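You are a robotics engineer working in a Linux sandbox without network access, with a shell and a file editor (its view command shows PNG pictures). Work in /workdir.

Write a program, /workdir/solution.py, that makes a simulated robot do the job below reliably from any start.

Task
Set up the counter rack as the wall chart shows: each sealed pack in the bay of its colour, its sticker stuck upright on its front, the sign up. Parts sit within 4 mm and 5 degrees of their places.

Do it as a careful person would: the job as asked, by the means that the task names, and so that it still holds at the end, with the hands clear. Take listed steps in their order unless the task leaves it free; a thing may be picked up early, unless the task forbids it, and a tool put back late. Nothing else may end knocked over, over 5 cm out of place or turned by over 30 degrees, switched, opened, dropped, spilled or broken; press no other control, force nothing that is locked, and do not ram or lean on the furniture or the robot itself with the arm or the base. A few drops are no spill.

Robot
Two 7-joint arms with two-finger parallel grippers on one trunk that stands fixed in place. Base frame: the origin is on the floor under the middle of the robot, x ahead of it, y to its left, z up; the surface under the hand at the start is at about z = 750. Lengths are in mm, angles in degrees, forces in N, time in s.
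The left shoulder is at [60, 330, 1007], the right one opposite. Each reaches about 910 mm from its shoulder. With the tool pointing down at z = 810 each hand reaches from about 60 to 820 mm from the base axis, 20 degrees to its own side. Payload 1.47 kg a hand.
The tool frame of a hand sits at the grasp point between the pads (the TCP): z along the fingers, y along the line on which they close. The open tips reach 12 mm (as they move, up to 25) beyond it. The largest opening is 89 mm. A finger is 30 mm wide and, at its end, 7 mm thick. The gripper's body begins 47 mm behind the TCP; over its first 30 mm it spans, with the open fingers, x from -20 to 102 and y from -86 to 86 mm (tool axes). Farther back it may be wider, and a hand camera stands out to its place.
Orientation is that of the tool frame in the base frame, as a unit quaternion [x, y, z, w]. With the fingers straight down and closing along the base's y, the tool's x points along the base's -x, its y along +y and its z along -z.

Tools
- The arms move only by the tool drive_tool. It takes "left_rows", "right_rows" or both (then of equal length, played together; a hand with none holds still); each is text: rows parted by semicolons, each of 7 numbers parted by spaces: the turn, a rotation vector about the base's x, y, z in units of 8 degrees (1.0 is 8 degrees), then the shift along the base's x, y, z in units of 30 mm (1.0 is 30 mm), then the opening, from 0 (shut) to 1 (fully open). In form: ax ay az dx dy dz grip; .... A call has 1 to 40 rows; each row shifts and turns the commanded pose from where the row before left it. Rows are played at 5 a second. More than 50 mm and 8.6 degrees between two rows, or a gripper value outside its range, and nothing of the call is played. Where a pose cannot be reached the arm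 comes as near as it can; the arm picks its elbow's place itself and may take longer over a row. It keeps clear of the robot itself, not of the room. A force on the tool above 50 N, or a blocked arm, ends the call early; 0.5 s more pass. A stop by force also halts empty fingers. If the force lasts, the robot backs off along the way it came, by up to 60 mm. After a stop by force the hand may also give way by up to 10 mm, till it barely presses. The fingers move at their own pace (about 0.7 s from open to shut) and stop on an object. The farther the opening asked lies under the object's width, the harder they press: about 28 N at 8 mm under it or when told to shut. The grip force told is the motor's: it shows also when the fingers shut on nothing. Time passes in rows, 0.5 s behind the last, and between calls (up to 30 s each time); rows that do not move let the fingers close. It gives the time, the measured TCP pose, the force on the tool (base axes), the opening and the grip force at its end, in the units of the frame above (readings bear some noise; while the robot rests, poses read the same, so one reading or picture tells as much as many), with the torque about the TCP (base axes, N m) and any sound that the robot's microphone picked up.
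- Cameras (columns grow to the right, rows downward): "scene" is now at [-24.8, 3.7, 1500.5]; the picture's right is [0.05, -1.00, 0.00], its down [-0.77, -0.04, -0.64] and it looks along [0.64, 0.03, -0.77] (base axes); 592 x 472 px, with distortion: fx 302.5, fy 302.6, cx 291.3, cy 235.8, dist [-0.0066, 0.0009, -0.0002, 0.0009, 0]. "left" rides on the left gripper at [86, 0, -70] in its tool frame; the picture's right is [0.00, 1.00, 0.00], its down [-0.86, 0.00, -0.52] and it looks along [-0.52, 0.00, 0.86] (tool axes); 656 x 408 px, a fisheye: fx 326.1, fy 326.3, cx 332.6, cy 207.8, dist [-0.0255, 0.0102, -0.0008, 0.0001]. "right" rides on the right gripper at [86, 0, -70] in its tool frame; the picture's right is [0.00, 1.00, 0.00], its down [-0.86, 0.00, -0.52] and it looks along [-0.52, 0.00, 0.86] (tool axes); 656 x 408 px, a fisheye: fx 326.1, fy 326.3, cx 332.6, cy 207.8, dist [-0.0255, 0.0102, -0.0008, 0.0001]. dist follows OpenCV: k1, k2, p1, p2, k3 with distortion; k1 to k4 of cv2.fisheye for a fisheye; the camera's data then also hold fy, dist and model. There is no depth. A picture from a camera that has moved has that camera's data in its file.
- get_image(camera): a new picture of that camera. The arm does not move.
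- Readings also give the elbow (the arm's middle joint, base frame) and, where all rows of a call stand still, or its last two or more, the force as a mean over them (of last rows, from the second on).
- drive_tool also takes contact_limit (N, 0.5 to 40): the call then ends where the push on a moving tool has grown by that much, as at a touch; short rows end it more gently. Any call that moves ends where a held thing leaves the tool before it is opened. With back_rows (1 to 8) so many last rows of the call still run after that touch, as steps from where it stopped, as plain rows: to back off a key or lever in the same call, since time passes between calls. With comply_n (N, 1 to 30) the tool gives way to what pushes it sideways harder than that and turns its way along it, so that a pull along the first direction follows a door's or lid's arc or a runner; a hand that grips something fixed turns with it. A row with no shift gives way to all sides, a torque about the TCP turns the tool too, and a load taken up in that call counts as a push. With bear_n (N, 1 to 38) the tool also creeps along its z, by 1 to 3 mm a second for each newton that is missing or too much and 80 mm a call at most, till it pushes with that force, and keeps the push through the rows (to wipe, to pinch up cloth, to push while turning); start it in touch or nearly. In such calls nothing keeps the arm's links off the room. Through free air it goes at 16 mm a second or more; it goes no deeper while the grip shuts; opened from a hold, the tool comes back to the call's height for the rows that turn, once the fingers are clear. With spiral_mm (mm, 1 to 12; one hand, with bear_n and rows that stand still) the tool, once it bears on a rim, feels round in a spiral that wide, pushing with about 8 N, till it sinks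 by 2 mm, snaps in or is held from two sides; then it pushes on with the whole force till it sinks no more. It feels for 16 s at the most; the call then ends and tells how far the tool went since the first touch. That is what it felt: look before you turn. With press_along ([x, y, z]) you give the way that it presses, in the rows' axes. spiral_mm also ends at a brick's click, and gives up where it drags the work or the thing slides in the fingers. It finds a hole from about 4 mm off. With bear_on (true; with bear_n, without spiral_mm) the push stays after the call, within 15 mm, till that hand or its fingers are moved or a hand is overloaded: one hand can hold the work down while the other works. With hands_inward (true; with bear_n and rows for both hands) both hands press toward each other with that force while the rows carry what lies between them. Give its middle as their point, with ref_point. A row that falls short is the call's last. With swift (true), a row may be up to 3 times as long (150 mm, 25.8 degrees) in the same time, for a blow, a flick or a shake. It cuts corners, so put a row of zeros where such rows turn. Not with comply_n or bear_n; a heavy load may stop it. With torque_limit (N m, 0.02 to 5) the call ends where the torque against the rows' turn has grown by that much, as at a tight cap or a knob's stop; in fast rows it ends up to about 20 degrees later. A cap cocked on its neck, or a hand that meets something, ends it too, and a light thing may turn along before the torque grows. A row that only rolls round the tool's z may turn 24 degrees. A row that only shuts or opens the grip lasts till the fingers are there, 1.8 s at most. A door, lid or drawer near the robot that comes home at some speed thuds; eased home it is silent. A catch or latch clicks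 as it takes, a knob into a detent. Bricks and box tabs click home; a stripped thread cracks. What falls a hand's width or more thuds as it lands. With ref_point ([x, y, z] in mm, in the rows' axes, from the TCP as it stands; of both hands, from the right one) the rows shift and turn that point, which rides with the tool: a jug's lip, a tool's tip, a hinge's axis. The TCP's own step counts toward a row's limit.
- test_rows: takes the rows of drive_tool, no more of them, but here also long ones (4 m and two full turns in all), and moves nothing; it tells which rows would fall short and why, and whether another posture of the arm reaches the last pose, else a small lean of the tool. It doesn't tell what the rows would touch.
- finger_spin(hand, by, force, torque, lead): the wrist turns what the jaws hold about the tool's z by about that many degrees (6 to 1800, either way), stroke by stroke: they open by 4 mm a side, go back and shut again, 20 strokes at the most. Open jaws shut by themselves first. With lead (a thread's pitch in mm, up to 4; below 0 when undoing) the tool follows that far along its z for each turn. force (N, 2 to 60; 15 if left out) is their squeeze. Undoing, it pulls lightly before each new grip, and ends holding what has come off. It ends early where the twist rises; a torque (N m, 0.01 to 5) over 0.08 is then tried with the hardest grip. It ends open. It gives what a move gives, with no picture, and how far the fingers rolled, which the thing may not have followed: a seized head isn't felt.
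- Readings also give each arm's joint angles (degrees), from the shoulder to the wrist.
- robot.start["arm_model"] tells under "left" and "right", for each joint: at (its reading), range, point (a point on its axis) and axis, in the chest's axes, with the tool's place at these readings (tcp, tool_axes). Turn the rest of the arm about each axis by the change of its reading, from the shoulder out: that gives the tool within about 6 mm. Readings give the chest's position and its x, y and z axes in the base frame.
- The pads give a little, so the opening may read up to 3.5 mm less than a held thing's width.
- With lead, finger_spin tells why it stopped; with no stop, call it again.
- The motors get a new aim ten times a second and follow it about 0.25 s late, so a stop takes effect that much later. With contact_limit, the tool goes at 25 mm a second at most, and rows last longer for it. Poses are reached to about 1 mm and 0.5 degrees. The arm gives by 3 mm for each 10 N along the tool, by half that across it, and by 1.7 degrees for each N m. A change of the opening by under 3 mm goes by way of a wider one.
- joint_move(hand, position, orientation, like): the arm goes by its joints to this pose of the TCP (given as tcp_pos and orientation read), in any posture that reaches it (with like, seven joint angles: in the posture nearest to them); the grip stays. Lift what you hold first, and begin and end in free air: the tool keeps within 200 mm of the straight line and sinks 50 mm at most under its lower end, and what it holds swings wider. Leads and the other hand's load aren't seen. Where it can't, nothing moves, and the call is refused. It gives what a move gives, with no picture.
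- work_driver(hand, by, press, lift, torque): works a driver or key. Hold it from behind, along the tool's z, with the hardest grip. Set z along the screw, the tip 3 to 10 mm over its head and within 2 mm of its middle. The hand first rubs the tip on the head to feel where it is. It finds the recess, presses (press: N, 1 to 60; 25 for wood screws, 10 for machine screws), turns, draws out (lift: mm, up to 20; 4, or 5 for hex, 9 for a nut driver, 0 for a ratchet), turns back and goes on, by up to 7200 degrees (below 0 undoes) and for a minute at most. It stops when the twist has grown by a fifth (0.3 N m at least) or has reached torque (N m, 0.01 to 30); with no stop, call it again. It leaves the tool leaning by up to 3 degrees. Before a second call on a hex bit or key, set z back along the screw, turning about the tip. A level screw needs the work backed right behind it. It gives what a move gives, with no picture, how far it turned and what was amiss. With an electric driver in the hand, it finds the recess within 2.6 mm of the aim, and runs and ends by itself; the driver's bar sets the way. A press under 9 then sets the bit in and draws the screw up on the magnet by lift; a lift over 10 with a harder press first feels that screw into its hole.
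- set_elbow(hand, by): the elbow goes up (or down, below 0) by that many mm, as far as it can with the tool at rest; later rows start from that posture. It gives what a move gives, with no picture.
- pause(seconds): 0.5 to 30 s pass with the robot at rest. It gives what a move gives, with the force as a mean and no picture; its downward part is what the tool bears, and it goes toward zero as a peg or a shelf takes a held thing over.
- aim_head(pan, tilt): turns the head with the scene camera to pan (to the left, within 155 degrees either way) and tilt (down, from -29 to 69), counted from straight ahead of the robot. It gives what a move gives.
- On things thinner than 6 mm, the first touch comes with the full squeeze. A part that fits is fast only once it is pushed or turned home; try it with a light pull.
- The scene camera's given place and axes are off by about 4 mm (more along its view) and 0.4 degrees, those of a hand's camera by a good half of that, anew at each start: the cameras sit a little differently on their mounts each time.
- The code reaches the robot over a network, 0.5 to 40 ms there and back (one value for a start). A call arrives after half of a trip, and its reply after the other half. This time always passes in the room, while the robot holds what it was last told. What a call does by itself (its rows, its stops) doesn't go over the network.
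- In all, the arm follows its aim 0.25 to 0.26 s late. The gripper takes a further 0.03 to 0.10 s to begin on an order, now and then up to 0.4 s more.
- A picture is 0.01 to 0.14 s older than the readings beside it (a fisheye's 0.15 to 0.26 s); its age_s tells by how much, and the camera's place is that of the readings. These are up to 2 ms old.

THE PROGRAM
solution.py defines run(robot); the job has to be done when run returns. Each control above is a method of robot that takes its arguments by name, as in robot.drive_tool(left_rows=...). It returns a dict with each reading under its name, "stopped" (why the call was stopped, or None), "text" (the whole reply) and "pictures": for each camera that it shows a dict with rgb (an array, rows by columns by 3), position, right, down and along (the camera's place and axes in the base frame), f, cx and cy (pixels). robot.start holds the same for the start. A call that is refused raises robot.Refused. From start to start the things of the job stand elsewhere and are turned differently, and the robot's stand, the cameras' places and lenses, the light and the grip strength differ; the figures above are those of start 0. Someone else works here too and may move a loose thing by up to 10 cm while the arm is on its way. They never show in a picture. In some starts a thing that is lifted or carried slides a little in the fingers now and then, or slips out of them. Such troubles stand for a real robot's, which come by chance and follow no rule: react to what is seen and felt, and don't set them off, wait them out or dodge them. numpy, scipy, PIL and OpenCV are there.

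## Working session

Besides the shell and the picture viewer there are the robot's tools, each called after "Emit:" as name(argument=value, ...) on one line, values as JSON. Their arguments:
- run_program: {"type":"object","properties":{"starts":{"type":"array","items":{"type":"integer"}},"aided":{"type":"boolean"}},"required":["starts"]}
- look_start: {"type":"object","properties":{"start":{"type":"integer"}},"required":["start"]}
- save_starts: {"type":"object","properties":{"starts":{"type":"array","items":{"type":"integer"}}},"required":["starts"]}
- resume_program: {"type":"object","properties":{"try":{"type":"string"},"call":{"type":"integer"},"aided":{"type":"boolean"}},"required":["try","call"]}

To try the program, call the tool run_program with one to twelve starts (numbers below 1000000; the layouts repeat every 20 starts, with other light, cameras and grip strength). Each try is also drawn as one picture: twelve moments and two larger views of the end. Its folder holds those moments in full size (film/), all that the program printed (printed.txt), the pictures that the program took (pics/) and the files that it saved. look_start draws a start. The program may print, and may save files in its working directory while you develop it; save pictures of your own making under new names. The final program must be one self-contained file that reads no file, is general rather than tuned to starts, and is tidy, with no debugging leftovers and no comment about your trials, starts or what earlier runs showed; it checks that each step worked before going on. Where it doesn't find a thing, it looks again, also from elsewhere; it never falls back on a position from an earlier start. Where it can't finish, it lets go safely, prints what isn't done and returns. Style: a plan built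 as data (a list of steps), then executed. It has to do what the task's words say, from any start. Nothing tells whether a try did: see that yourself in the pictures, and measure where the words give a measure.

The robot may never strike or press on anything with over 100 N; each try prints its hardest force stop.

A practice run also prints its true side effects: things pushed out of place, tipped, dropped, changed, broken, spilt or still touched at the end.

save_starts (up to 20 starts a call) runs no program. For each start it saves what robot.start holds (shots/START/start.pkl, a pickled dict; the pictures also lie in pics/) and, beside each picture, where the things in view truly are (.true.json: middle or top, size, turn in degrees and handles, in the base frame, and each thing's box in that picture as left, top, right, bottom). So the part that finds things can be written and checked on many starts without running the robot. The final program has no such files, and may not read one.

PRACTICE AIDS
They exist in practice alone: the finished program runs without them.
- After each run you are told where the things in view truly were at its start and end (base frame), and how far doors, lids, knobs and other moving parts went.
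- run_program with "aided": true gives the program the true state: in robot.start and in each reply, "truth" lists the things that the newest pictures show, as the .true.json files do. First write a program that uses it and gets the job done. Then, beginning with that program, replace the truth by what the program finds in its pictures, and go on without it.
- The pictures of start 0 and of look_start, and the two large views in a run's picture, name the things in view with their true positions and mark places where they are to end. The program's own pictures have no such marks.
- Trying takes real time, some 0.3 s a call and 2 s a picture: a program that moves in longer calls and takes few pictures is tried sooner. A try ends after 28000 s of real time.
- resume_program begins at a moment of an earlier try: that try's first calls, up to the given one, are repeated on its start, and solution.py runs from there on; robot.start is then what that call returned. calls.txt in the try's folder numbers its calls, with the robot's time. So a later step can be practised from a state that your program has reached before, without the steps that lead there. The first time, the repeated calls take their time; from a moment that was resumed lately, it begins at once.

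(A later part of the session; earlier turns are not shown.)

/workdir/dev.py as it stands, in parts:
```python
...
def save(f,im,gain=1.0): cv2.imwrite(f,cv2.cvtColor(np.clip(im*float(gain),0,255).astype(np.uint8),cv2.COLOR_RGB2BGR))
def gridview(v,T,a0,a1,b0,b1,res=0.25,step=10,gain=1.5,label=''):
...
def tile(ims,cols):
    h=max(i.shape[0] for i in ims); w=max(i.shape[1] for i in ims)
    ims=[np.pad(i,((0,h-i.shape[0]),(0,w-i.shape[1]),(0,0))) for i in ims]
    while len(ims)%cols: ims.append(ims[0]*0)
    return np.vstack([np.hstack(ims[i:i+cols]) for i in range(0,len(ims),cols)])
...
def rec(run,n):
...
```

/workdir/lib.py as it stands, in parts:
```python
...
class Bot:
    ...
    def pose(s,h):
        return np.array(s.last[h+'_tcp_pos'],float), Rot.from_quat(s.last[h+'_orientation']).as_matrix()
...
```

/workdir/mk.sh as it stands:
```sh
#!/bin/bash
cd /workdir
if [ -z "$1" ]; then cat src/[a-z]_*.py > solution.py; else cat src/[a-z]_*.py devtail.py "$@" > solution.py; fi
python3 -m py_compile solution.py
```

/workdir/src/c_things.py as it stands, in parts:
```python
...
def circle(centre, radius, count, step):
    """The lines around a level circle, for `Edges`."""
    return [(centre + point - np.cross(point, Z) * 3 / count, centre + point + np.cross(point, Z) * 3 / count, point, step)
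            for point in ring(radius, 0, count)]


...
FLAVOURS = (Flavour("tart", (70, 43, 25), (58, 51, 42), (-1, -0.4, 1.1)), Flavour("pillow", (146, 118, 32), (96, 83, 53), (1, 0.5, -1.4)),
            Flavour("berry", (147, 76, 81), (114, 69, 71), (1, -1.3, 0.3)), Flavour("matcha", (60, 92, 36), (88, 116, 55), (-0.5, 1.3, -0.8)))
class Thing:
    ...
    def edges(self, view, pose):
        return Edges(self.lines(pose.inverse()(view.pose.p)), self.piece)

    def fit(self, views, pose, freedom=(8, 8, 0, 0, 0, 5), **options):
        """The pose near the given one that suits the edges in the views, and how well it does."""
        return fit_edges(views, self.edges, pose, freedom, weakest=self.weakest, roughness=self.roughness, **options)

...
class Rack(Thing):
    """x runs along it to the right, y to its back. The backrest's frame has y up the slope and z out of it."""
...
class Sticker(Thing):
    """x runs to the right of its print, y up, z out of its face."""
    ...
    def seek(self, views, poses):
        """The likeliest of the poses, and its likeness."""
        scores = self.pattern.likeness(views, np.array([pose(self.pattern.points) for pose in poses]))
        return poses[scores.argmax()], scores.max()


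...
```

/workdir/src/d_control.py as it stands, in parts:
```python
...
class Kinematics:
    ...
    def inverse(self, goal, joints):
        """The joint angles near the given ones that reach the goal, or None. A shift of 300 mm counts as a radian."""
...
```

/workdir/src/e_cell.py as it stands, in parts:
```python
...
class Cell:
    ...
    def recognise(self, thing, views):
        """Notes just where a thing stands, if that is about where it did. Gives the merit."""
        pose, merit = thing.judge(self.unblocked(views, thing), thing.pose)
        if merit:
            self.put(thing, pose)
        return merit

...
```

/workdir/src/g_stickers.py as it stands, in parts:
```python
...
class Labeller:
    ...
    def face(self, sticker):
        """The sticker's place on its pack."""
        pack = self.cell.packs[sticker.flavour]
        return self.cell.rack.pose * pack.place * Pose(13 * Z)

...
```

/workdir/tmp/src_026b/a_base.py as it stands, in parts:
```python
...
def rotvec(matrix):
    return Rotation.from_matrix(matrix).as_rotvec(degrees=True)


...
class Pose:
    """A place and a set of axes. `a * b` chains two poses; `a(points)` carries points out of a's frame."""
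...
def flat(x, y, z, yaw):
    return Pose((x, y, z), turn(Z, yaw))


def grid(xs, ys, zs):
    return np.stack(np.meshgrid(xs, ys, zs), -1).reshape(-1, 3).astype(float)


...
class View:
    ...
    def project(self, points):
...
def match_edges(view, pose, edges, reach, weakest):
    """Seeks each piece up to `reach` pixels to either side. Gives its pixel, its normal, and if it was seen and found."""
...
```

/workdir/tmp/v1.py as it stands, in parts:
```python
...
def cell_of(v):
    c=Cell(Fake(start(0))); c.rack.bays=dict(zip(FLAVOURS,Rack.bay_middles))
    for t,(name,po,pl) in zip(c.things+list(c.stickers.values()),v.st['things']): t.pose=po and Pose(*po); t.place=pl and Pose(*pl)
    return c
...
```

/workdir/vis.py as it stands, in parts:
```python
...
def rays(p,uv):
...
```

View /workdir/tmp/o.png

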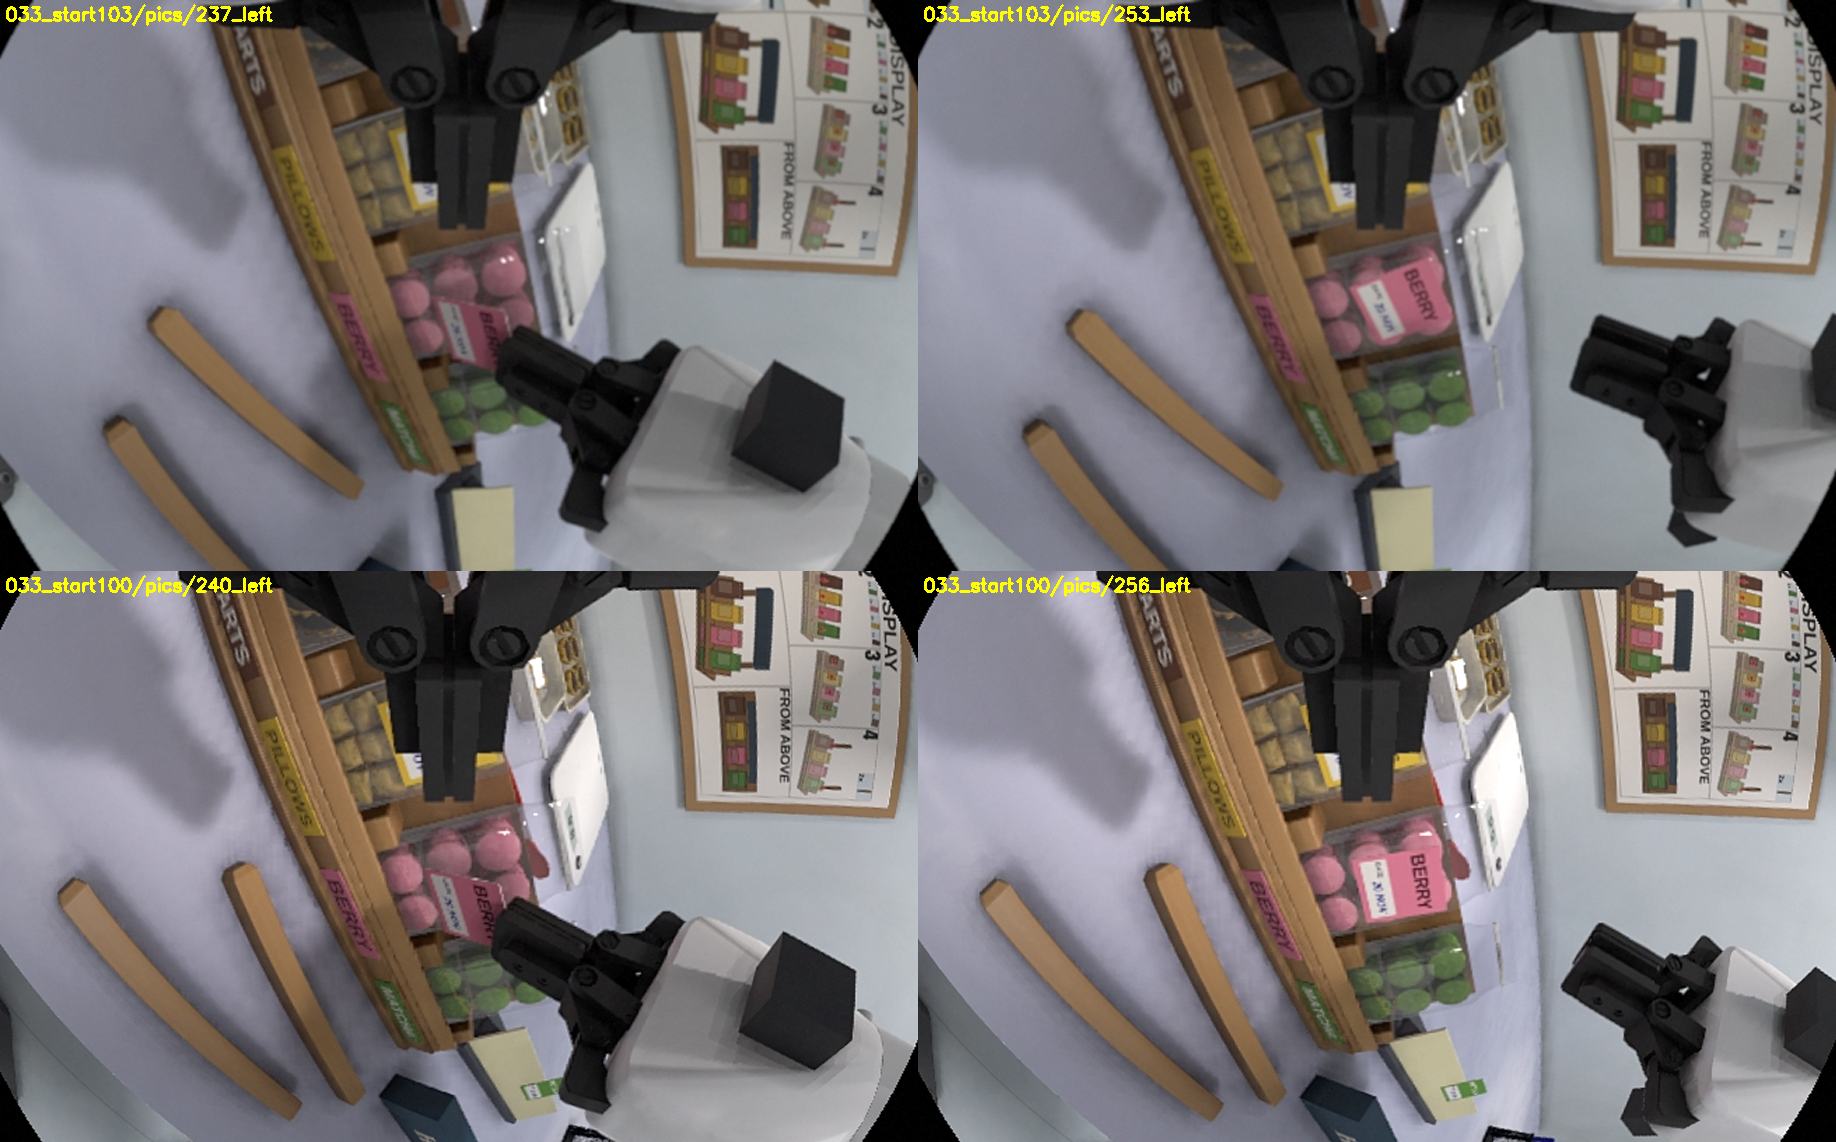

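```bash
cd /workdir; ./mk.sh /dev/null; cat dev.py; cat tmp/v1.py; cat tmp/v3.py; for r in 030 031; do grep -h "E spot" runs/${r}_*/log.txt; done | awk 'NR%2==1' | sed 's/E spot //' | sort | cut -c1-150 | grep -i "berry\|matcha"
```

```text
import pickle,sys,glob,os,json
for f in sorted(glob.glob('/workdir/src/[a-y]_*.py')): exec(compile(open(f).read(),f,'exec'))
np.set_printoptions(suppress=True,precision=2,linewidth=170)
def load(f): return pickle.load(open(f,'rb'))
def start(s): return load(f'/workdir/shots/{s}/start.pkl')
def mounts(s):
    st=start(s); return {h:mount_error_from(st['pictures'][h],st[h+'_grip_width'])[0] for h in ('left','right')}
def save(f,im,gain=1.0): cv2.imwrite(f,cv2.cvtColor(np.clip(im*float(gain),0,255).astype(np.uint8),cv2.COLOR_RGB2BGR))
def gridview(v,T,a0,a1,b0,b1,res=0.25,step=10,gain=1.5,label=''):
    a=np.arange(a0,a1,res)+res/2; b=np.arange(b1,b0,-res)-res/2
    P=T(np.stack(np.broadcast_arrays(a[None,:],b[:,None],0),-1))
    im=v.sample(v.rgb,v.project(P),cv2.INTER_CUBIC)
    im=np.clip(im*float(gain),0,255).astype(np.uint8); ov=im.copy()
    for a in range(int(np.ceil(a0/step))*step,int(a1)+1,step):
        x=int(round((a-a0)/res-.5)); cv2.line(ov,(x,0),(x,im.shape[0]),(0,255,255),1)
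    for b in range(int(np.ceil(b0/step))*step,int(b1)+1,step):
        y=int(round((b1-b)/res-.5)); cv2.line(ov,(0,y),(im.shape[1],y),(0,255,255),1)
    im=cv2.addWeighted(im,0.75,ov,0.25,0)
    for a in range(int(np.ceil(a0/step/2))*step*2,int(a1)+1,step*2):
        cv2.putText(im,str(a),(int((a-a0)/res)-8,im.shape[0]-3),0,0.38,(255,255,0),1)
    for b in range(int(np.ceil(b0/step/2))*step*2,int(b1)+1,step*2):
        cv2.putText(im,str(b),(0,int((b1-b)/res)+4),0,0.38,(255,255,0),1)
    cv2.putText(im,label,(30,14),0,0.5,(255,255,255),1)
    return im
def tile(ims,cols):
    h=max(i.shape[0] for i in ims); w=max(i.shape[1] for i in ims)
    ims=[np.pad(i,((0,h-i.shape[0]),(0,w-i.shape[1]),(0,0))) for i in ims]
    while len(ims)%cols: ims.append(ims[0]*0)
    return np.vstack([np.hstack(ims[i:i+cols]) for i in range(0,len(ims),cols)])
def overlay(v,segs,k=2,gain=1.4,crop=None,flip=True,col=(0,255,255)):
    im=np.clip(cv2.resize(v.rgb,None,fx=k,fy=k,interpolation=cv2.INTER_CUBIC)*gain,0,255).astype(np.uint8); U=[]
    for a,b in segs:
        uv=(v.project(np.linspace(a,b,12))+.5)*k-.5; U.append(uv)
        cv2.polylines(im,[np.round(np.clip(uv,-5000,5000)*8).astype(np.int32)],False,col,1,cv2.LINE_AA,3)
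    if crop and U:
        U=np.vstack(U); lo=np.maximum(U.min(0)-crop,0).astype(int); hi=(U.max(0)+crop).astype(int); im=im[lo[1]:hi[1],lo[0]:hi[0]]
    return np.ascontiguousarray(im[::-1,::-1]) if flip else im
def segs_of(T,e): return [(T(m-h*.8),T(m+h*.8)) for m,h in zip(e.middle,e.half)]
def tri(obs):
    A=np.zeros((3,3)); B=np.zeros(3)
    for v,uv in obs:
        d=v.rays(uv); M=np.eye(3)-np.outer(d,d); A+=M; B+=M@v.pose.p
    P=np.linalg.solve(A,B)
    return P,np.array([np.linalg.norm(v.project(P)-uv) for v,uv in obs])
def truth(s):
    T={}
    for c in ['scene','left','right']:
        for t in json.load(open(f'/workdir/shots/{s}/pics/000_{c}.true.json'))['things']:
            if not any(u['centre']==t['centre'] for u in T.get(t['name'],[])): T.setdefault(t['name'],[]).append(t)
    return T
def tpose(t): return flat(*t['centre'],t['yaw'])
NAMES={'tart':'tart','pillow':'pillow biscuit','berry':'berry biscuit','matcha':'matcha biscuit'}
def survey(s):
    D=glob.glob(f'/workdir/runs/*_start{s}/start.pkl')[0][:-10]; st=load(D+'/start.pkl')
    M={h:mount_error_from(st['pictures'][h],st[h+'_grip_width'])[0] for h in ('left','right')}; M['scene']=Pose()
    out={}; T={}
    for tag,h in (('L1','left'),('L2','left'),('R1','right'),('S','scene')):
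        p,t,rd=load(glob.glob(f'{D}/*_{tag}.pkl')[0]); out[tag]=(p,M[h],h,rd)
        for x in t or []:
            if not any(np.linalg.norm(np.subtract(u['centre'],x['centre']))<5 for u in T.get(x['name'],[])): T.setdefault(x['name'],[]).append(x)
    return out,T
def _rays(self, pixels):
    xy = (np.asarray(pixels, float) - self.centre) / self.focal
    radius = np.linalg.norm(xy, axis=-1, keepdims=True) + 1e-9
    angle = radius
    for _ in range(6):
        angle = radius / (self._bend(angle) if self.fisheye else 1 + self.dist[0] * angle ** 2)
    angle = angle if self.fisheye else np.arctan(angle)
    return np.concatenate([xy / radius * np.sin(angle), np.cos(angle)], -1) @ self.pose.R.T
View.rays=_rays
def rpose(rd,h): return Pose(rd[h+'_tcp_pos'],Rotation.from_quat(rd[h+'_orientation']).as_matrix())
def mkview(p,M,h,rd,W=GREY):
    v=View(p,M,W)
    if h=='scene': return v
    w=rd[h+'_grip_width']; return v.without([b.carried(rpose(rd,h)) for b in finger_solids(w)+body_solids(w)[:4]])
def sviews(s):
    o,T=survey(s); W={h:mkview(*o[t]).table_colour() for h,t in (('left','L2'),('right','R1'),('scene','S'))}
    return {t:mkview(*o[t],W[o[t][2]]) for t in o},T
def rec(run,n):
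    p,t,rd,c,st=load(glob.glob(f'/workdir/runs/{run}')[0]+'/%03d.pkl'%n); m,W,ld=st['hands'][c]
    o='left' if c=='right' else 'right'
    v=View(p,Pose(*m) if m else Pose(),W); raw=copy.copy(v)
    v=v.without([b.carried(rpose(rd,c)) for b in hand_solids(rd[c+'_grip_width'])[:8]]+[b.carried(rpose(rd,o)) for b in hand_solids(rd[o+'_grip_width'])])
    v.T={}
    for x in t or []: v.T.setdefault(x['name'],[]).append(x)
    v.rd,v.side,v.st=rd,c,st; v.things={}
    for name,po,pl in st['things']: v.things.setdefault(name,[]).append(po and Pose(*po))
    return v
def im8(v,gain=1.2): return np.ascontiguousarray(np.clip(v.rgb[::-1,::-1]*gain,0,255).astype(np.uint8))
def pics(run):
    out=[]; step=''
    for l in open(glob.glob(f'/workdir/runs/{run}')[0]+'/log.txt'):
        if l.startswith('E >>'): step=l[5:].strip()
        if ' pic ' in l: w=l.split(); out.append((int(w[0][1:]),w[2],w[3],step))
    return out
def truepack(v,k):
    t=v.T['sealed %s pack'%NAMES[k]][0]; return tpose(t)*Pose(R=turn(X,t['tilt']))
exec(open('dev.py').read()); exec(open('src/z_run.py').read())
class Fake:
    Refused=KeyError
    def __init__(s,st): s.start=st
def cell_of(v):
    c=Cell(Fake(start(0))); c.rack.bays=dict(zip(FLAVOURS,Rack.bay_middles))
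    for t,(name,po,pl) in zip(c.things+list(c.stickers.values()),v.st['things']): t.pose=po and Pose(*po); t.place=pl and Pose(*pl)
    return c
def show(v,c,things,k=1.2):
    im=np.clip(cv2.resize(v.rgb*(0.45+0.55*c.unblocked([v],things[0])[0].clear[...,None]),None,fx=k,fy=k,interpolation=cv2.INTER_CUBIC)*1.4,0,255).astype(np.uint8)
    for th in things:
        u=c.unblocked([v],th)[0]; e=th.edges(u,th.pose)
        px,n,vis,found=match_edges(u,th.pose,e,4,th.weakest); p0=u.project(th.pose(e.middle))
        for a,b,s,f in zip(p0,px,vis,found):
            if s or f: cv2.circle(im,tuple(np.round((a+.5)*k).astype(int)),2,(0,255,0) if f and np.linalg.norm(a-b)<2 else (255,255,0) if f else (255,0,0),-1)
    return np.ascontiguousarray(im[::-1,::-1])
if __name__=='__main__':
    ims=[]
    for n in sys.argv[2:]:
        v=rec(sys.argv[1],int(n)); c=cell_of(v)
        t=v.T['counter rack'][0]; c.put(c.rack,tpose(t).shifted(-46*Z))
        ims.append(show(v,c,[c.rack]+[p for p in c.posts if p.pose and p.pose.p[2]>800]))
    save('tmp/o.png',tile(ims,2))
__name__='x'; exec(open('tmp/v1.py').read())
ims=[]
for run,n in [a.split(':') for a in sys.argv[2:]]:
    v=rec(run,int(n)); c=cell_of(v); th=getattr(c,sys.argv[1])
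    if not th.pose: th.pose=tpose(v.T['shop sign'][0])
    ims.append(show(v,c,[th],1.0))
save('tmp/o.png',tile(ims,2))
berry sticker True fit 0.90 like 0.61 moved [ 0.1 -0.1 -0. ] [-0.   0.  -4.1] err [ 0.4 -0.6  0.2] y0.6 t100/100
berry sticker True fit 1.00 like 0.57 moved [ 0.7 -0.1  0. ] [ 0.  -0.   0.5] err [-0.6 -1.  -0.7] y0.6 t100/100
berry sticker True fit 1.00 like 0.58 moved [-0.4  0.9  0. ] [-0.   0.  -3.8] err [ 0.9  0.2 -0.2] y1.0 t100/100
berry sticker True fit 1.00 like 0.58 moved [0.8 0.4 0. ] [-0. -0.  0.] err [ 0.8 -2.  -0.3] y0.0 t100/100
berry sticker True fit 1.00 like 0.59 moved [-1.4 -0.3 -0. ] [-0.  -0.   0.2] err [ 0.7 -1.6  0.3] y0.3 t100/100
berry sticker True fit 1.00 like 0.59 moved [2.7 1.3 0. ] [ 0.  -0.  -2.1] err [ 0.4 -0.8  0.1] y0.7 t100/100
berry sticker True fit 1.00 like 0.61 moved [-0.1  0.2  0. ] [-0.  -0.  -0.2] err [-0.8 -0.2 -0.7] y-0.4 t100/100
berry sticker True fit 1.00 like 0.62 moved [ 0.4  0.  -0. ] [-0.   0.  -0.2] err [-0.4 -0.1  0.1] y0.3 t100/100
berry sticker True fit 1.00 like 0.62 moved [-0.4  0.1 -0. ] [-0.  -0.  -1.3] err [ 0.3 -0.5 -0.4] y-0.1 t100/100
berry sticker True fit 1.00 like 0.62 moved [-2.3 -0.6  0. ] [-0.  0.  1.] err [-0.5 -1.1 -0.3] y0.5 t100/100
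berry sticker True fit 1.00 like 0.63 moved [ 0.5 -0.   0. ] [ 0.  -0.  -0.2] err [ 1.  -0.6 -0.5] y0.3 t100/100
berry sticker True fit 1.00 like 0.63 moved [-0.2  0.6  0. ] [0.  0.  0.4] err [0.8 0.5 0. ] y-0.3 t100/100
berry sticker True fit 1.00 like 0.63 moved [-2.4  3.2 -0. ] [ 0.  -0.  -1.2] err [-0.4  0.3 -0.3] y-0.2 t100/100
berry sticker True fit 1.00 like 0.64 moved [-1.5 -1.6 -0. ] [0.  0.  0.8] err [ 0.6 -0.9  0.6] y-0.0 t100/100
berry sticker True fit 1.00 like 0.67 moved [ 1.5 -0.9  0. ] [ 0.  -0.  -1.3] err [ 1.4 -1.8 -0.7] y0.1 t100/100
berry sticker True fit 1.00 like 0.67 moved [-1.  -0.9 -0. ] [ 0.  -0.  -0.9] err [ 0.3 -1.   0. ] y0.9 t100/99
berry sticker True fit 1.00 like 0.67 moved [-1.8  0.1  0. ] [0.  0.  0.2] err [-1.7 -0.5 -0.4] y0.2 t100/100
berry sticker True fit 1.00 like 0.69 moved [0.1 0.  0. ] [-0.   0.   0.7] err [ 1.4 -0.1 -0.2] y-0.1 t100/100
berry sticker True fit 1.00 like 0.72 moved [-0.  -0.1  0. ] [0.  0.  0.9] err [ 0.7 -1.2 -0.5] y-0.2 t100/100
berry sticker True fit 1.00 like 0.74 moved [-1.9  0.  -0. ] [ 0.  -0.   0.6] err [ 0.3 -1.6 -0.1] y-0.5 t100/100
matcha sticker True fit 1.00 like 0.72 moved [-0.3 -0.2  0. ] [0.  0.  0.6] err [-0.6 -0.6 -0.4] y0.1 t100/100
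matcha sticker True fit 1.00 like 0.74 moved [ 0.2  1.6 -0. ] [-0. -0.  0.] err [-0.  -1.9  0.1] y-0.1 t100/100
matcha sticker True fit 1.00 like 0.75 moved [-0.8 -0.3  0. ] [0.  0.  0.2] err [ 0.5 -1.8  0. ] y-0.2 t100/100
matcha sticker True fit 1.00 like 0.76 moved [0.1 1.1 0. ] [0.  0.  0.1] err [-0.8 -0.2 -0.1] y0.0 t100/100
matcha sticker True fit 1.00 like 0.78 moved [0.7 2.6 0. ] [ 0.  -0.   0.3] err [-1.7  0.4 -0.4] y-0.2 t100/100
matcha sticker True fit 1.00 like 0.79 moved [ 0.5  1.  -0. ] [0.  0.  0.5] err [-1.  -0.5 -0.1] y0.1 t100/100
matcha sticker True fit 1.00 like 0.79 moved [-0.5  0.7  0. ] [ 0.  -0.   0.7] err [-0.1  0.1 -0.3] y-0.4 t100/99
matcha sticker True fit 1.00 like 0.80 moved [-0.8  1.1 -0. ] [ 0.  -0.   0.2] err [ 0.2 -1.5 -0.1] y-0.3 t100/100
matcha sticker True fit 1.00 like 0.81 moved [-2.2  0.1  0. ] [-0.  -0.   0.6] err [-1.2 -0.6 -0.3] y-0.1 t100/100
matcha sticker True fit 1.00 like 0.82 moved [ 0.5 -1.1  0. ] [0.  0.  0.7] err [ 1.2 -1.5 -0. ] y-0.1 t100/100
matcha sticker True fit 1.00 like 0.85 moved [-0.   0.5 -0. ] [0.  0.  0.2] err [-1.   0.  -0.1] y0.1 t100/100
matcha sticker True fit 1.00 like 0.85 moved [-1.1 -0.1  0. ] [-0.   0.   0.5] err [0.4 0.2 0.2] y-0.3 t100/100
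matcha sticker True fit 1.00 like 0.85 moved [-1.4 -0.2  0. ] [0.  0.  0.3] err [-1.6  0.1 -0.2] y0.0 t100/99
matcha sticker True fit 1.00 like 0.85 moved [0. 0. 0.] [-0.   0.   0.5] err [ 0.1 -0.2 -0.2] y-0.1 t100/100
matcha sticker True fit 1.00 like 0.85 moved [0.6 0.7 0. ] [-0.  -0.   0.4] err [ 0.5 -0.7 -0.2] y0.0 t100/99
matcha sticker True fit 1.00 like 0.86 moved [-0.4 -0.2  0. ] [-0.   0.   0.3] err [-0.1 -1.1  0.3] y0.2 t100/99
matcha sticker True fit 1.00 like 0.86 moved [-0.7  0.1  0. ] [-0.  -0.   0.3] err [-1.7 -0.7  0.3] y-0.4 t100/100
matcha sticker True fit 1.00 like 0.86 moved [-0.7  2.   0. ] [ 0.   0.  -0.2] err [-1.5 -0.5  0.7] y-0.3 t100/100
matcha sticker True fit 1.00 like 0.87 moved [-1.4  1.9  0. ] [0.  0.  0.1] err [-1.6 -0.7  0.3] y-0.2 t100/100
matcha sticker True fit 1.00 like 0.87 moved [0.2 0.4 0. ] [-0.  -0.   0.8] err [ 1.2 -0.6  0.2] y0.5 t100/100
```

Emit:
run_program(starts=[100,103], aided=true)

```text
start 100: the program ran to its end; ended at 748 s after 368 calls; force stops 0; side effects: none; picture: runs/034_start100/film.png
truly, at the start (base frame, mm): counter rack middle [601.0, 83.0, 796.0], turned -91.0 degrees; sealed tart pack middle [560.0, 411.0, 763.0], turned -176.0 degrees; tart sticker middle [621.0, -212.0, 805.0], turned -85.0 degrees; sealed pillow biscuit pack middle [483.0, 229.0, 763.0], turned -173.0 degrees; pillow biscuit sticker middle [629.0, -312.0, 805.0], turned -85.0 degrees; sealed berry biscuit pack middle [459.0, 392.0, 763.0], turned 175.0 degrees; berry biscuit sticker middle [617.0, -162.0, 805.0], turned -85.0 degrees; sealed matcha biscuit pack middle [644.0, 352.0, 763.0], turned 177.0 degrees; matcha biscuit sticker middle [625.0, -262.0, 805.0], turned -85.0 degrees;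 sign post middle [445.0, 56.0, 757.0], turned -131.0 degrees; sign post middle [497.0, 17.0, 757.0], turned -143.0 degrees; shop sign middle [507.0, -229.0, 776.0], turned -94.0 degrees; sticker stand middle [623.0, -237.0, 780.0], turned -85.0 degrees
truly, at the end (base frame, mm): counter rack middle [602.0, 83.0, 796.0], turned -91.0 degrees; sealed tart pack middle [601.0, 205.0, 824.0], turned -91.0 degrees; tart sticker middle [589.0, 203.0, 829.0], turned -91.0 degrees; sealed pillow biscuit pack middle [599.0, 124.0, 824.0], turned -91.0 degrees; pillow biscuit sticker middle [588.0, 124.0, 831.0], turned -91.0 degrees; sealed berry biscuit pack middle [597.0, 44.0, 824.0], turned -91.0 degrees; berry biscuit sticker middle [586.0, 45.0, 831.0], turned -91.0 degrees; sealed matcha biscuit pack middle [596.0, -37.0, 824.0], turned -91.0 degrees; matcha biscuit sticker middle [584.0, -37.0, 831.0], turned -91.0 degrees; sign post middle [650.0, 202.0, 847.0], turned -91.0 degrees; sign post middle [644.0, -38.0, 847.0], turned 89.0 degrees; shop sign middle [648.0, 82.0, 940.0], turned 89.0 degrees

start 103: the program ran to its end; ended at 708 s after 356 calls; force stops 0; side effects: none; picture: runs/034_start103/film.png
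truly, at the start (base frame, mm): counter rack middle [534.0, 38.0, 796.0], turned -89.0 degrees; sealed tart pack middle [469.0, 369.0, 763.0], turned -176.0 degrees; tart sticker middle [500.0, -260.0, 805.0], turned -108.0 degrees; sealed pillow biscuit pack middle [371.0, 193.0, 763.0], turned 60.0 degrees; pillow biscuit sticker middle [469.0, -355.0, 805.0], turned -108.0 degrees; sealed berry biscuit pack middle [355.0, 370.0, 763.0], turned 12.0 degrees; berry biscuit sticker middle [515.0, -213.0, 805.0], turned -108.0 degrees; sealed matcha biscuit pack middle [548.0, 303.0, 763.0], turned 178.0 degrees; matcha biscuit sticker middle [484.0, -308.0, 805.0], turned -108.0 degrees; sign post middle [344.0, -41.0, 757.0], turned -116.0 degrees; sign post middle [414.0, -13.0, 757.0], turned -122.0 degrees; shop sign middle [389.0, -290.0, 776.0], turned -97.0 degrees; sticker stand middle [492.0, -284.0, 780.0], turned -108.0 degrees; mix label middle [635.0, -230.0, 750.0], turned -78.0 degrees; tongs middle [650.0, -25.0, 765.0], turned -84.0 degrees; tart label middle [685.0, -215.0, 750.0], turned -98.0 degrees
truly, at the end (base frame, mm): counter rack middle [535.0, 38.0, 796.0], turned -89.0 degrees; sealed tart pack middle [529.0, 158.0, 824.0], turned -89.0 degrees; tart sticker middle [518.0, 157.0, 831.0], turned -89.0 degrees; sealed pillow biscuit pack middle [530.0, 78.0, 824.0], turned -89.0 degrees; pillow biscuit sticker middle [519.0, 78.0, 831.0], turned -89.0 degrees; sealed berry biscuit pack middle [531.0, 0.0, 824.0], turned -89.0 degrees; berry biscuit sticker middle [520.0, -1.0, 830.0], turned -89.0 degrees; sealed matcha biscuit pack middle [533.0, -82.0, 824.0], turned -89.0 degrees; matcha biscuit sticker middle [521.0, -83.0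, 830.0], turned -89.0 degrees; sign post middle [582.0, -82.0, 847.0], turned 91.0 degrees; sign post middle [577.0, 159.0, 847.0], turned -89.0 degrees; shop sign middle [579.0, 39.0, 940.0], turned 91.0 degrees; blue marker pen middle [647.0, -738.0, 822.0], turned -57.0 degrees; sticker stand middle [492.0, -284.0, 780.0], turned -108.0 degrees
```

```bash
cd /workdir; grep -B1 "E spot berry" runs/03[014]_*/log.txt | grep -A1 "measure" | grep -v "^--" | paste - - | awk '{print $1,$2,$3,$4,$5}{print "   ",$0}' | grep -o "runs/[0-9_a-z]*\|#[0-9]*\|moved.*err" | uniq | paste - - - - | cut -c1-140
```

```text
(no output)
```

```bash
cd /workdir; cat > tmp/sp.py <<'E'
import glob,re,sys
out=[]
for f in sorted(glob.glob('/workdir/runs/03[0-9]_*/log.txt')):
    last=None
    for l in open(f):
        if ' pic ' in l: last=(int(l.split()[0][1:]),l.split()[3])
        if l.startswith('E spot'):
            m=re.findall(r'\[([^\]]*)\]',l)
            out.append((f.split('/')[-2],last[0],'measure' if 'measure' in last[1] else 'check',l.split()[2],float(m[1].split()[2])))
if __name__=='__main__':
    for a,b in zip(out[::2],out[1::2]):
        if abs(a[4])>1.2 or abs(b[4])>1.8: print(a,b[1:])
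E
python3 tmp/sp.py
```

```text
('030_start60', 195, 'measure', 'pillow', -1.4) (210, 'check', 'pillow', 0.8)
('030_start61', 185, 'measure', 'pillow', -11.3) (200, 'check', 'pillow', 0.3)
('030_start65', 228, 'measure', 'berry', -1.3) (243, 'check', 'berry', 1.0)
('030_start74', 135, 'measure', 'tart', 2.4) (150, 'check', 'tart', -0.3)
('030_start76', 203, 'measure', 'berry', -4.1) (218, 'check', 'berry', 2.8)
('031_start81', 203, 'measure', 'berry', -2.1) (218, 'check', 'berry', 0.8)
('031_start84', 219, 'measure', 'berry', -3.8) (234, 'check', 'berry', 4.6)
('031_start86', 203, 'measure', 'berry', -1.3) (218, 'check', 'berry', 1.0)
('031_start87', 168, 'measure', 'pillow', 2.9) (183, 'check', 'pillow', -0.5)
('031_start88', 161, 'measure', 'pillow', -0.0) (176, 'check', 'pillow', 2.8)
('031_start88', 195, 'measure', 'berry', -0.9) (210, 'check', 'berry', 2.6)
('034_start100', 204, 'measure', 'berry', -1.4) (219, 'check', 'berry', 0.7)
```

```bash
cd /workdir; cat > tmp/s1.py <<'E'
__name__='x'; exec(open('tmp/v1.py').read())
FL={f.name:f for f in FLAVOURS}
def case(run,n,name):
    v=rec(run,n); st=Sticker(FL[name]); st.on_liner=False; st.pose=v.things[st.name][0]; return v,st
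def spot(st,views,near):
    slides = [near * flat(x, y, 0, angle) for x, y, angle in grid(range(-12, 13, 2), range(-12, 13, 2), range(-24, 25, 4))]
    p0,l=st.seek(views,slides); p,fit=st.fit(views,p0,(4,4,0,0,0,4),reaches=(6,4,3,2)); return p0,p,l,fit
def ang(a,b): return rotvec(a.R.T@b.R)[2]
if len(sys.argv)>1:
  ims=[]
  for a in sys.argv[1:]:
    run,n,name=a.split(':'); v,st=case(run,int(n),name); p0,p,l,fit=spot(st,[v],st.pose)
    print(a,'seek',ang(st.pose,p0),'fit',ang(st.pose,p),l,fit)
    im=gridview(v,st.pose,-30,30,-32,26,res=0.125,step=100,gain=1.6,label=a)
    e=st.edges(v,p); px,nr,vis,found=match_edges(v,p,e,3,st.weakest)
    def on(px):
        d=v.rays(px); t=((st.pose.p-v.pose.p)@st.pose.z)/(d@st.pose.z); q=st.pose.inverse()(v.pose.p+d*t[:,None]); return np.column_stack([(q[:,0]+30)*8,(26-q[:,1])*8]).astype(int)
    for a_,b_,f in zip(on(v.project(p(e.middle))),on(px),found):
        cv2.circle(im,tuple(a_),2,(255,255,0),-1)
        if f: cv2.circle(im,tuple(b_),3,(0,255,0),1)
    ims.append(im)
  save('tmp/o.png',tile(ims,3))
E
./py tmp/s1.py 030_start76:203:berry 031_start84:219:berry 031_start81:203:berry 031_start88:195:berry 031_start88:161:pillow 030_start61:185:pillow
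```

```text
030_start76:203:berry seek -8.0 fit -4.057959244559234 0.6085159179728753 0.9
031_start84:219:berry seek -7.999999999999998 fit -3.817588502778607 0.5840510680785703 1.0
031_start81:203:berry seek -4.0 fit -2.065000392102145 0.5938906068416464 1.0
031_start88:195:berry seek -4.000000000000001 fit -0.855308549799121 0.6673941793352837 1.0
031_start88:161:pillow seek 0.0 fit -0.0331486800351453 0.8309672288707172 1.0
030_start61:185:pillow seek -12.000000000000002 fit -11.313008942742234 0.7132989235707269 1.0
```

View /workdir/tmp/o.png

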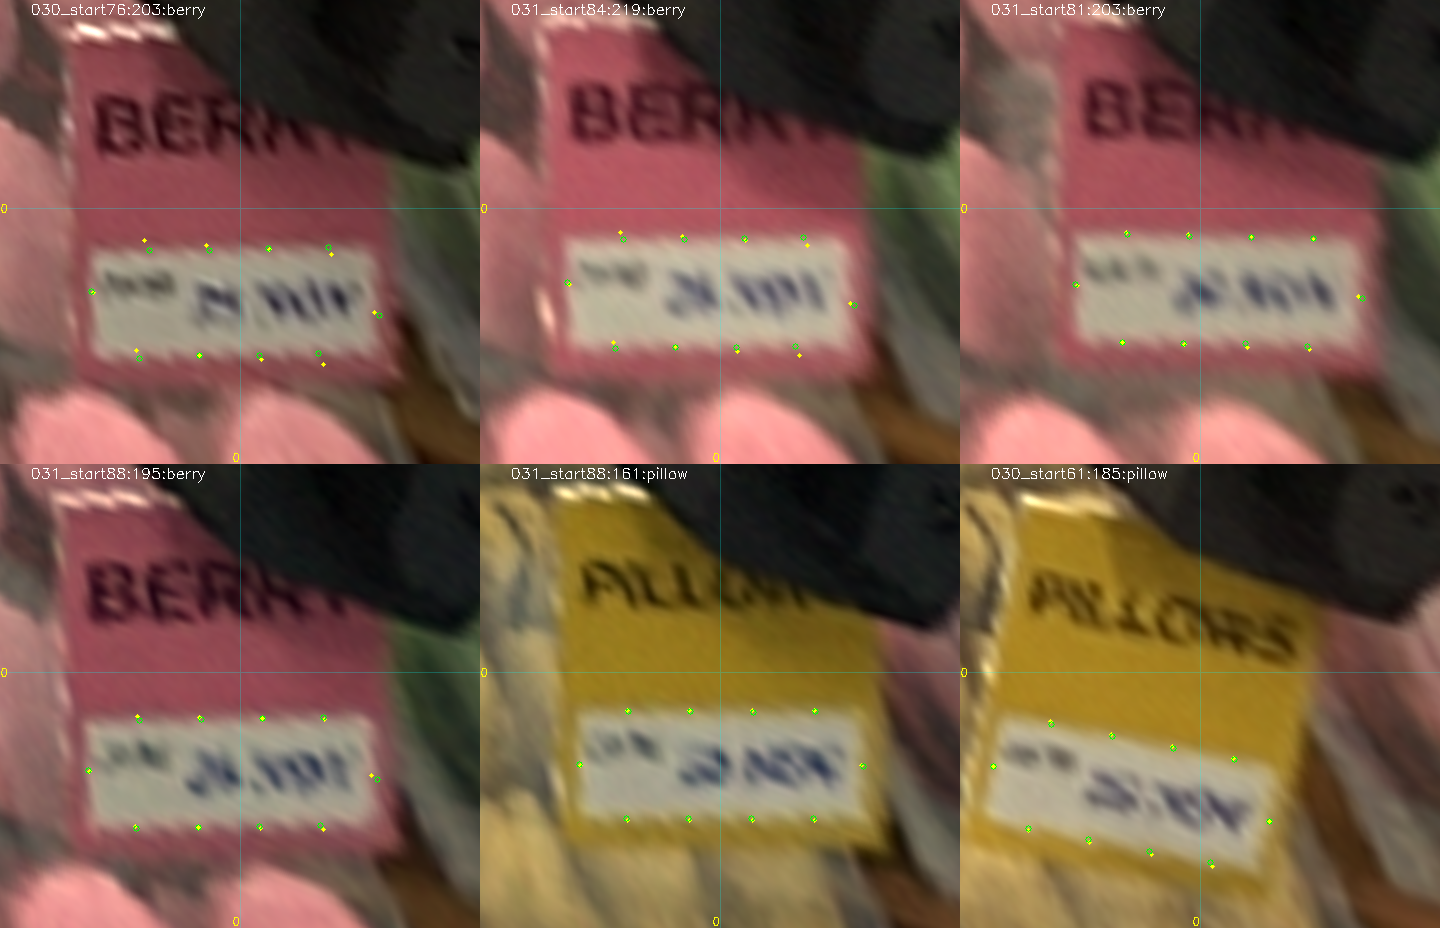

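```bash
cd /workdir; cat > tmp/s2.py <<'E'
import sys; sys.argv=sys.argv[:1]; exec(open('tmp/s1.py').read()); exec(open('tmp/sp.py').read())
cases=[(r,n,k,nm,*case(r,n,nm)) for r,n,k,nm,a in out if not r.startswith('032')]
for piece,free,reaches in ((8,4,(6,4,3,2)),(8,20,(6,4,3,2)),(4,20,(6,4,3,2)),(4,20,(6,5,4,3,3,2)),(3,30,(6,5,4,3,3,2))):
    Sticker.piece=piece; res={}
    for r,n,k,nm,v,st in cases:
        near=st.pose
        if k=='check':
            c=cell_of(v); near=c.rack.pose*c.packs[FL[nm]].place*Pose(13*Z)
        if not hasattr(st,'p0'): st.p0=spot(st,[v],near)[1]
        A=[]
        for d in (-10,-5,0,5,10):
            p,fit=st.fit([v],st.p0*flat(0,0,0,d),(4,4,0,0,0,free),reaches=reaches); A.append((ang(near,p),fit))
        A=np.array(A); res.setdefault((k,nm),[]).append((np.ptp(A[:,0]),A[2,0],A[:,1].min()))
    print(piece,free,reaches)
    for key,R in sorted(res.items()): R=np.array(R); print('   ',key,'spread med %.2f max %.2f'%(np.median(R[:,0]),R[:,0].max()),'angle',np.percentile(R[:,1],[0,5,50,95,100]),'fit min %.2f'%R[:,2].min())
E
OMP_NUM_THREADS=1 ./py tmp/s2.py
```

```text
8 4 (6, 4, 3, 2)
    ('check', 'berry') spread med 7.77 max 8.49 angle [-0.42  0.05  0.39  3.57  4.1 ] fit min 0.80
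    ('check', 'matcha') spread med 7.58 max 8.25 angle [-0.14 -0.09  0.17  0.61  0.77] fit min 0.80
    ('check', 'pillow') spread med 7.52 max 8.30 angle [-0.69 -0.53  0.35  1.24  2.4 ] fit min 0.80
    ('check', 'tart') spread med 7.42 max 8.00 angle [-0.73 -0.57 -0.01  0.4   0.52] fit min 0.80
    ('measure', 'berry') spread med 11.51 max 13.86 angle [-1.41 -1.2  -0.14  1.2   1.33] fit min 0.60
    ('measure', 'matcha') spread med 11.44 max 11.97 angle [-0.34 -0.25  0.41  0.86  1.03] fit min 0.70
    ('measure', 'pillow') spread med 11.49 max 12.22 angle [-11.    -0.77   0.27   0.97   2.44] fit min 0.70
    ('measure', 'tart') spread med 11.45 max 12.14 angle [-0.48 -0.37  0.28  1.02  1.86] fit min 0.70
8 20 (6, 4, 3, 2)
    ('check', 'berry') spread med 0.37 max 0.50 angle [-0.13 -0.11  0.48  3.13  4.15] fit min 1.00
    ('check', 'matcha') spread med 0.34 max 0.53 angle [-0.14 -0.1   0.17  0.64  0.85] fit min 1.00
    ('check', 'pillow') spread med 0.35 max 0.51 angle [-0.76 -0.59  0.39  1.39  2.14] fit min 1.00
    ('check', 'tart') spread med 0.32 max 0.49 angle [-0.76 -0.59 -0.03  0.41  0.55] fit min 1.00
    ('measure', 'berry') spread med 0.36 max 0.50 angle [-1.09 -0.85  0.24  1.31  1.54] fit min 1.00
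    ('measure', 'matcha') spread med 0.41 max 0.56 angle [-0.48 -0.28  0.45  0.94  1.16] fit min 1.00
    ('measure', 'pillow') spread med 0.38 max 0.57 angle [-10.82  -0.85   0.38   1.08   2.11] fit min 1.00
    ('measure', 'tart') spread med 0.35 max 0.61 angle [-0.52 -0.45  0.3   1.16  1.64] fit min 1.00
4 20 (6, 4, 3, 2)
    ('check', 'berry') spread med 0.17 max 0.23 angle [-0.08 -0.07  0.55  3.12  4.17] fit min 1.00
    ('check', 'matcha') spread med 0.17 max 0.25 angle [-0.1  -0.07  0.19  0.65  0.88] fit min 1.00
    ('check', 'pillow') spread med 0.17 max 0.25 angle [-0.73 -0.54  0.4   1.45  2.14] fit min 1.00
    ('check', 'tart') spread med 0.15 max 0.23 angle [-0.76 -0.58 -0.    0.43  0.56] fit min 1.00
    ('measure', 'berry') spread med 0.17 max 0.24 angle [-1.1  -0.85  0.24  1.35  1.55] fit min 0.95
    ('measure', 'matcha') spread med 0.19 max 0.27 angle [-0.41 -0.26  0.46  0.93  1.22] fit min 1.00
    ('measure', 'pillow') spread med 0.20 max 0.30 angle [-10.74  -0.8    0.41   1.15   2.17] fit min 0.95
    ('measure', 'tart') spread med 0.16 max 0.28 angle [-0.48 -0.37  0.33  1.18  1.64] fit min 1.00
4 20 (6, 5, 4, 3, 3, 2)
    ('check', 'berry') spread med 0.18 max 0.23 angle [-0.09 -0.07  0.55  3.12  4.17] fit min 1.00
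    ('check', 'matcha') spread med 0.16 max 0.26 angle [-0.11 -0.07  0.2   0.64  0.88] fit min 1.00
    ('check', 'pillow') spread med 0.17 max 0.26 angle [-0.73 -0.54  0.4   1.46  2.15] fit min 1.00
    ('check', 'tart') spread med 0.15 max 0.22 angle [-0.76 -0.58 -0.    0.43  0.56] fit min 1.00
    ('measure', 'berry') spread med 0.17 max 0.25 angle [-1.1  -0.86  0.24  1.37  1.56] fit min 0.95
    ('measure', 'matcha') spread med 0.19 max 0.26 angle [-0.41 -0.26  0.46  0.94  1.22] fit min 1.00
    ('measure', 'pillow') spread med 0.20 max 0.29 angle [-10.74  -0.79   0.42   1.16   2.16] fit min 0.95
    ('measure', 'tart') spread med 0.17 max 0.28 angle [-0.47 -0.37  0.33  1.17  1.64] fit min 1.00
3 30 (6, 5, 4, 3, 3, 2)
    ('check', 'berry') spread med 0.06 max 0.08 angle [-0.08 -0.07  0.57  3.12  4.19] fit min 1.00
    ('check', 'matcha') spread med 0.06 max 0.09 angle [-0.09 -0.01  0.19  0.64  0.88] fit min 1.00
    ('check', 'pillow') spread med 0.06 max 0.09 angle [-0.74 -0.51  0.41  1.45  2.13] fit min 1.00
    ('check', 'tart') spread med 0.05 max 0.08 angle [-0.76 -0.58 -0.    0.43  0.59] fit min 1.00
    ('measure', 'berry') spread med 0.06 max 0.08 angle [-1.08 -0.85  0.21  1.42  1.47] fit min 0.96
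    ('measure', 'matcha') spread med 0.07 max 0.11 angle [-0.44 -0.24  0.51  0.91  1.2 ] fit min 1.00
    ('measure', 'pillow') spread med 0.07 max 0.10 angle [-10.73  -0.76   0.47   1.2    2.24] fit min 0.96
    ('measure', 'tart') spread med 0.06 max 0.09 angle [-0.44 -0.28  0.35  1.19  1.59] fit min 1.00
```

```bash
cd /workdir; cat > tmp/s3.py <<'E'
import sys; sys.argv=sys.argv[:1]; exec(open('tmp/s1.py').read()); exec(open('tmp/sp.py').read())
out=[o for o in out if not o[0].startswith('032')]
rows=[]
for (r,n,k,nm,a),(r2,n2,k2,nm2,a2) in zip(out[::2],out[1::2]):
    v,st=case(r,n,nm); w,_=case(r,n2,nm); c=cell_of(v); c.stickers[FL[nm]].on_liner=False
    c.recognise(c.rack,[v]); pk=c.packs[FL[nm]]; F=c.rack.pose.R@Rack.backrest.R
    p=spot(st,[v],st.pose)[1]
    tp=lambda v:np.array(v.T['sealed %s pack'%NAMES[nm]][0]['centre']); ts=lambda v:np.array(v.T[NAMES[nm]+' sticker'][0]['centre'])
    try:
        e_st=(p.p-ts(v))@F; e_pk=(pk.pose.p-tp(v))@F; mv=(tp(w)-tp(v))@F; fin=(ts(w)-tp(w))@F
    except KeyError as e: print('no',e); continue
    c2=cell_of(w); c2.recognise(c2.rack,[w]); face=c2.packs[FL[nm]].pose*Pose(13*Z); q=spot(st,[w],face)[1]; seen=face.inverse()(q.p)
    rows.append(np.r_[e_st,e_pk,mv[0],fin[:2],seen[:2]])
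    print(r[4:],nm[0],'st',e_st.round(1),'pk',e_pk.round(1),'mv %.1f'%mv[0],'FIN',fin[:2].round(1),'seen',seen[:2].round(1)) if np.hypot(*fin[:2])>2.2 else 0
R=np.array(rows); print('mean',R.mean(0)); print('sd  ',R.std(0)); np.save('tmp/R.npy',R)
for col in (7,8):
    A=np.column_stack([R[:,:7],np.ones(len(R))]); x=np.linalg.lstsq(A,R[:,col],rcond=None)[0]; print(col,x,(R[:,col]-A@x).std())
print('seen-true',(R[:,9:11]-R[:,7:9]).mean(0),(R[:,9:11]-R[:,7:9]).std(0))
E
OMP_NUM_THREADS=1 ./py tmp/s3.py
```

```text
start48 p st [ 0.4 -2.  -1.4] pk [-0.6 -1.   1.1] mv 0.0 FIN [-1.8  1.5] seen [-1.9  1.4]
start48 m st [-0.  -1.5 -1.2] pk [-0.2 -1.1  1.3] mv 0.0 FIN [0.3 2.7] seen [-0.2  2.4]
start60 m st [-1.7 -0.7 -0.2] pk [-0.1 -0.1 -0.5] mv 0.0 FIN [ 2.3 -0.8] seen [ 1.5 -1.1]
start65 t st [ 0.2 -1.2 -1.8] pk [-0.7 -0.7  0.7] mv 0.0 FIN [-2.5  1.9] seen [-2.   1.6]
start65 p st [ 0.4 -1.4 -0.7] pk [-0.  -0.8  0.7] mv 1.0 FIN [-0.4  3.6] seen [0.2 3.7]
start65 b st [ 1.3 -0.9 -1.7] pk [ 0.4 -0.9  1. ] mv 0.0 FIN [-0.4  2.3] seen [-0.9  2.1]
start65 m st [ 0.5 -1.4 -1.1] pk [ 0.4 -0.5  0.4] mv 1.0 FIN [-1.4  1.9] seen [-1.4  1. ]
start74 m st [ 0.2 -1.1 -1.1] pk [ 0.1 -0.8  0.9] mv 0.0 FIN [-1.4  1.9] seen [-1.3  1.9]
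start77 m st [-1.7  0.5 -0. ] pk [ 0.  -0.2 -0.2] mv 0.0 FIN [ 2.  -0.9] seen [ 1.7 -1.3]
start80 p st [ 1.7 -1.1 -1.8] pk [-0.1 -1.2  1.6] mv 1.0 FIN [-1.8  1.4] seen [-1.   1.3]
start86 p st [ 0. -1. -1.] pk [-0.3 -0.7  0.6] mv 0.0 FIN [-2.4  0.5] seen [-1.8  0.6]
start86 m st [-1.6  0.2 -0. ] pk [-0.2 -0.2 -0.2] mv 1.0 FIN [2.6 0.6] seen [3.1 0.1]
start87 t st [ 0.5  0.4 -0.1] pk [ 1.7  0.2 -1. ] mv -3.0 FIN [ 3.4 -0.8] seen [-0.3 -1.2]
start88 m st [-0.5 -0.2 -0.7] pk [-0.4 -0.6  0.5] mv -2.0 FIN [ 2.  -1.1] seen [ 0.1 -0.7]
start89 m st [-0.8 -0.1 -0.2] pk [-0.3 -0.5  0.3] mv -1.0 FIN [ 1.3 -1.8] seen [-0.5 -1.8]
start100 t st [-1.   0.1  0.4] pk [ 0.   0.  -0.6] mv -1.0 FIN [ 2.3 -1.6] seen [ 0.7 -1.4]
mean [-0.09 -0.42 -0.49 -0.09 -0.34  0.05  0.04  0.15  0.11  0.12  0.11]
sd   [0.86 0.59 0.55 0.84 0.36 0.63 0.72 1.12 1.02 1.01 0.96]
7 [-0.7   0.4   0.15  0.8  -0.18  0.12 -0.41  0.35] 0.7809346238097838
8 [ 0.34 -0.42 -0.42 -0.26  0.02  0.12  0.19 -0.27] 0.7354318569858765
seen-true [-0.04  0.  ] [0.83 0.3 ]
```

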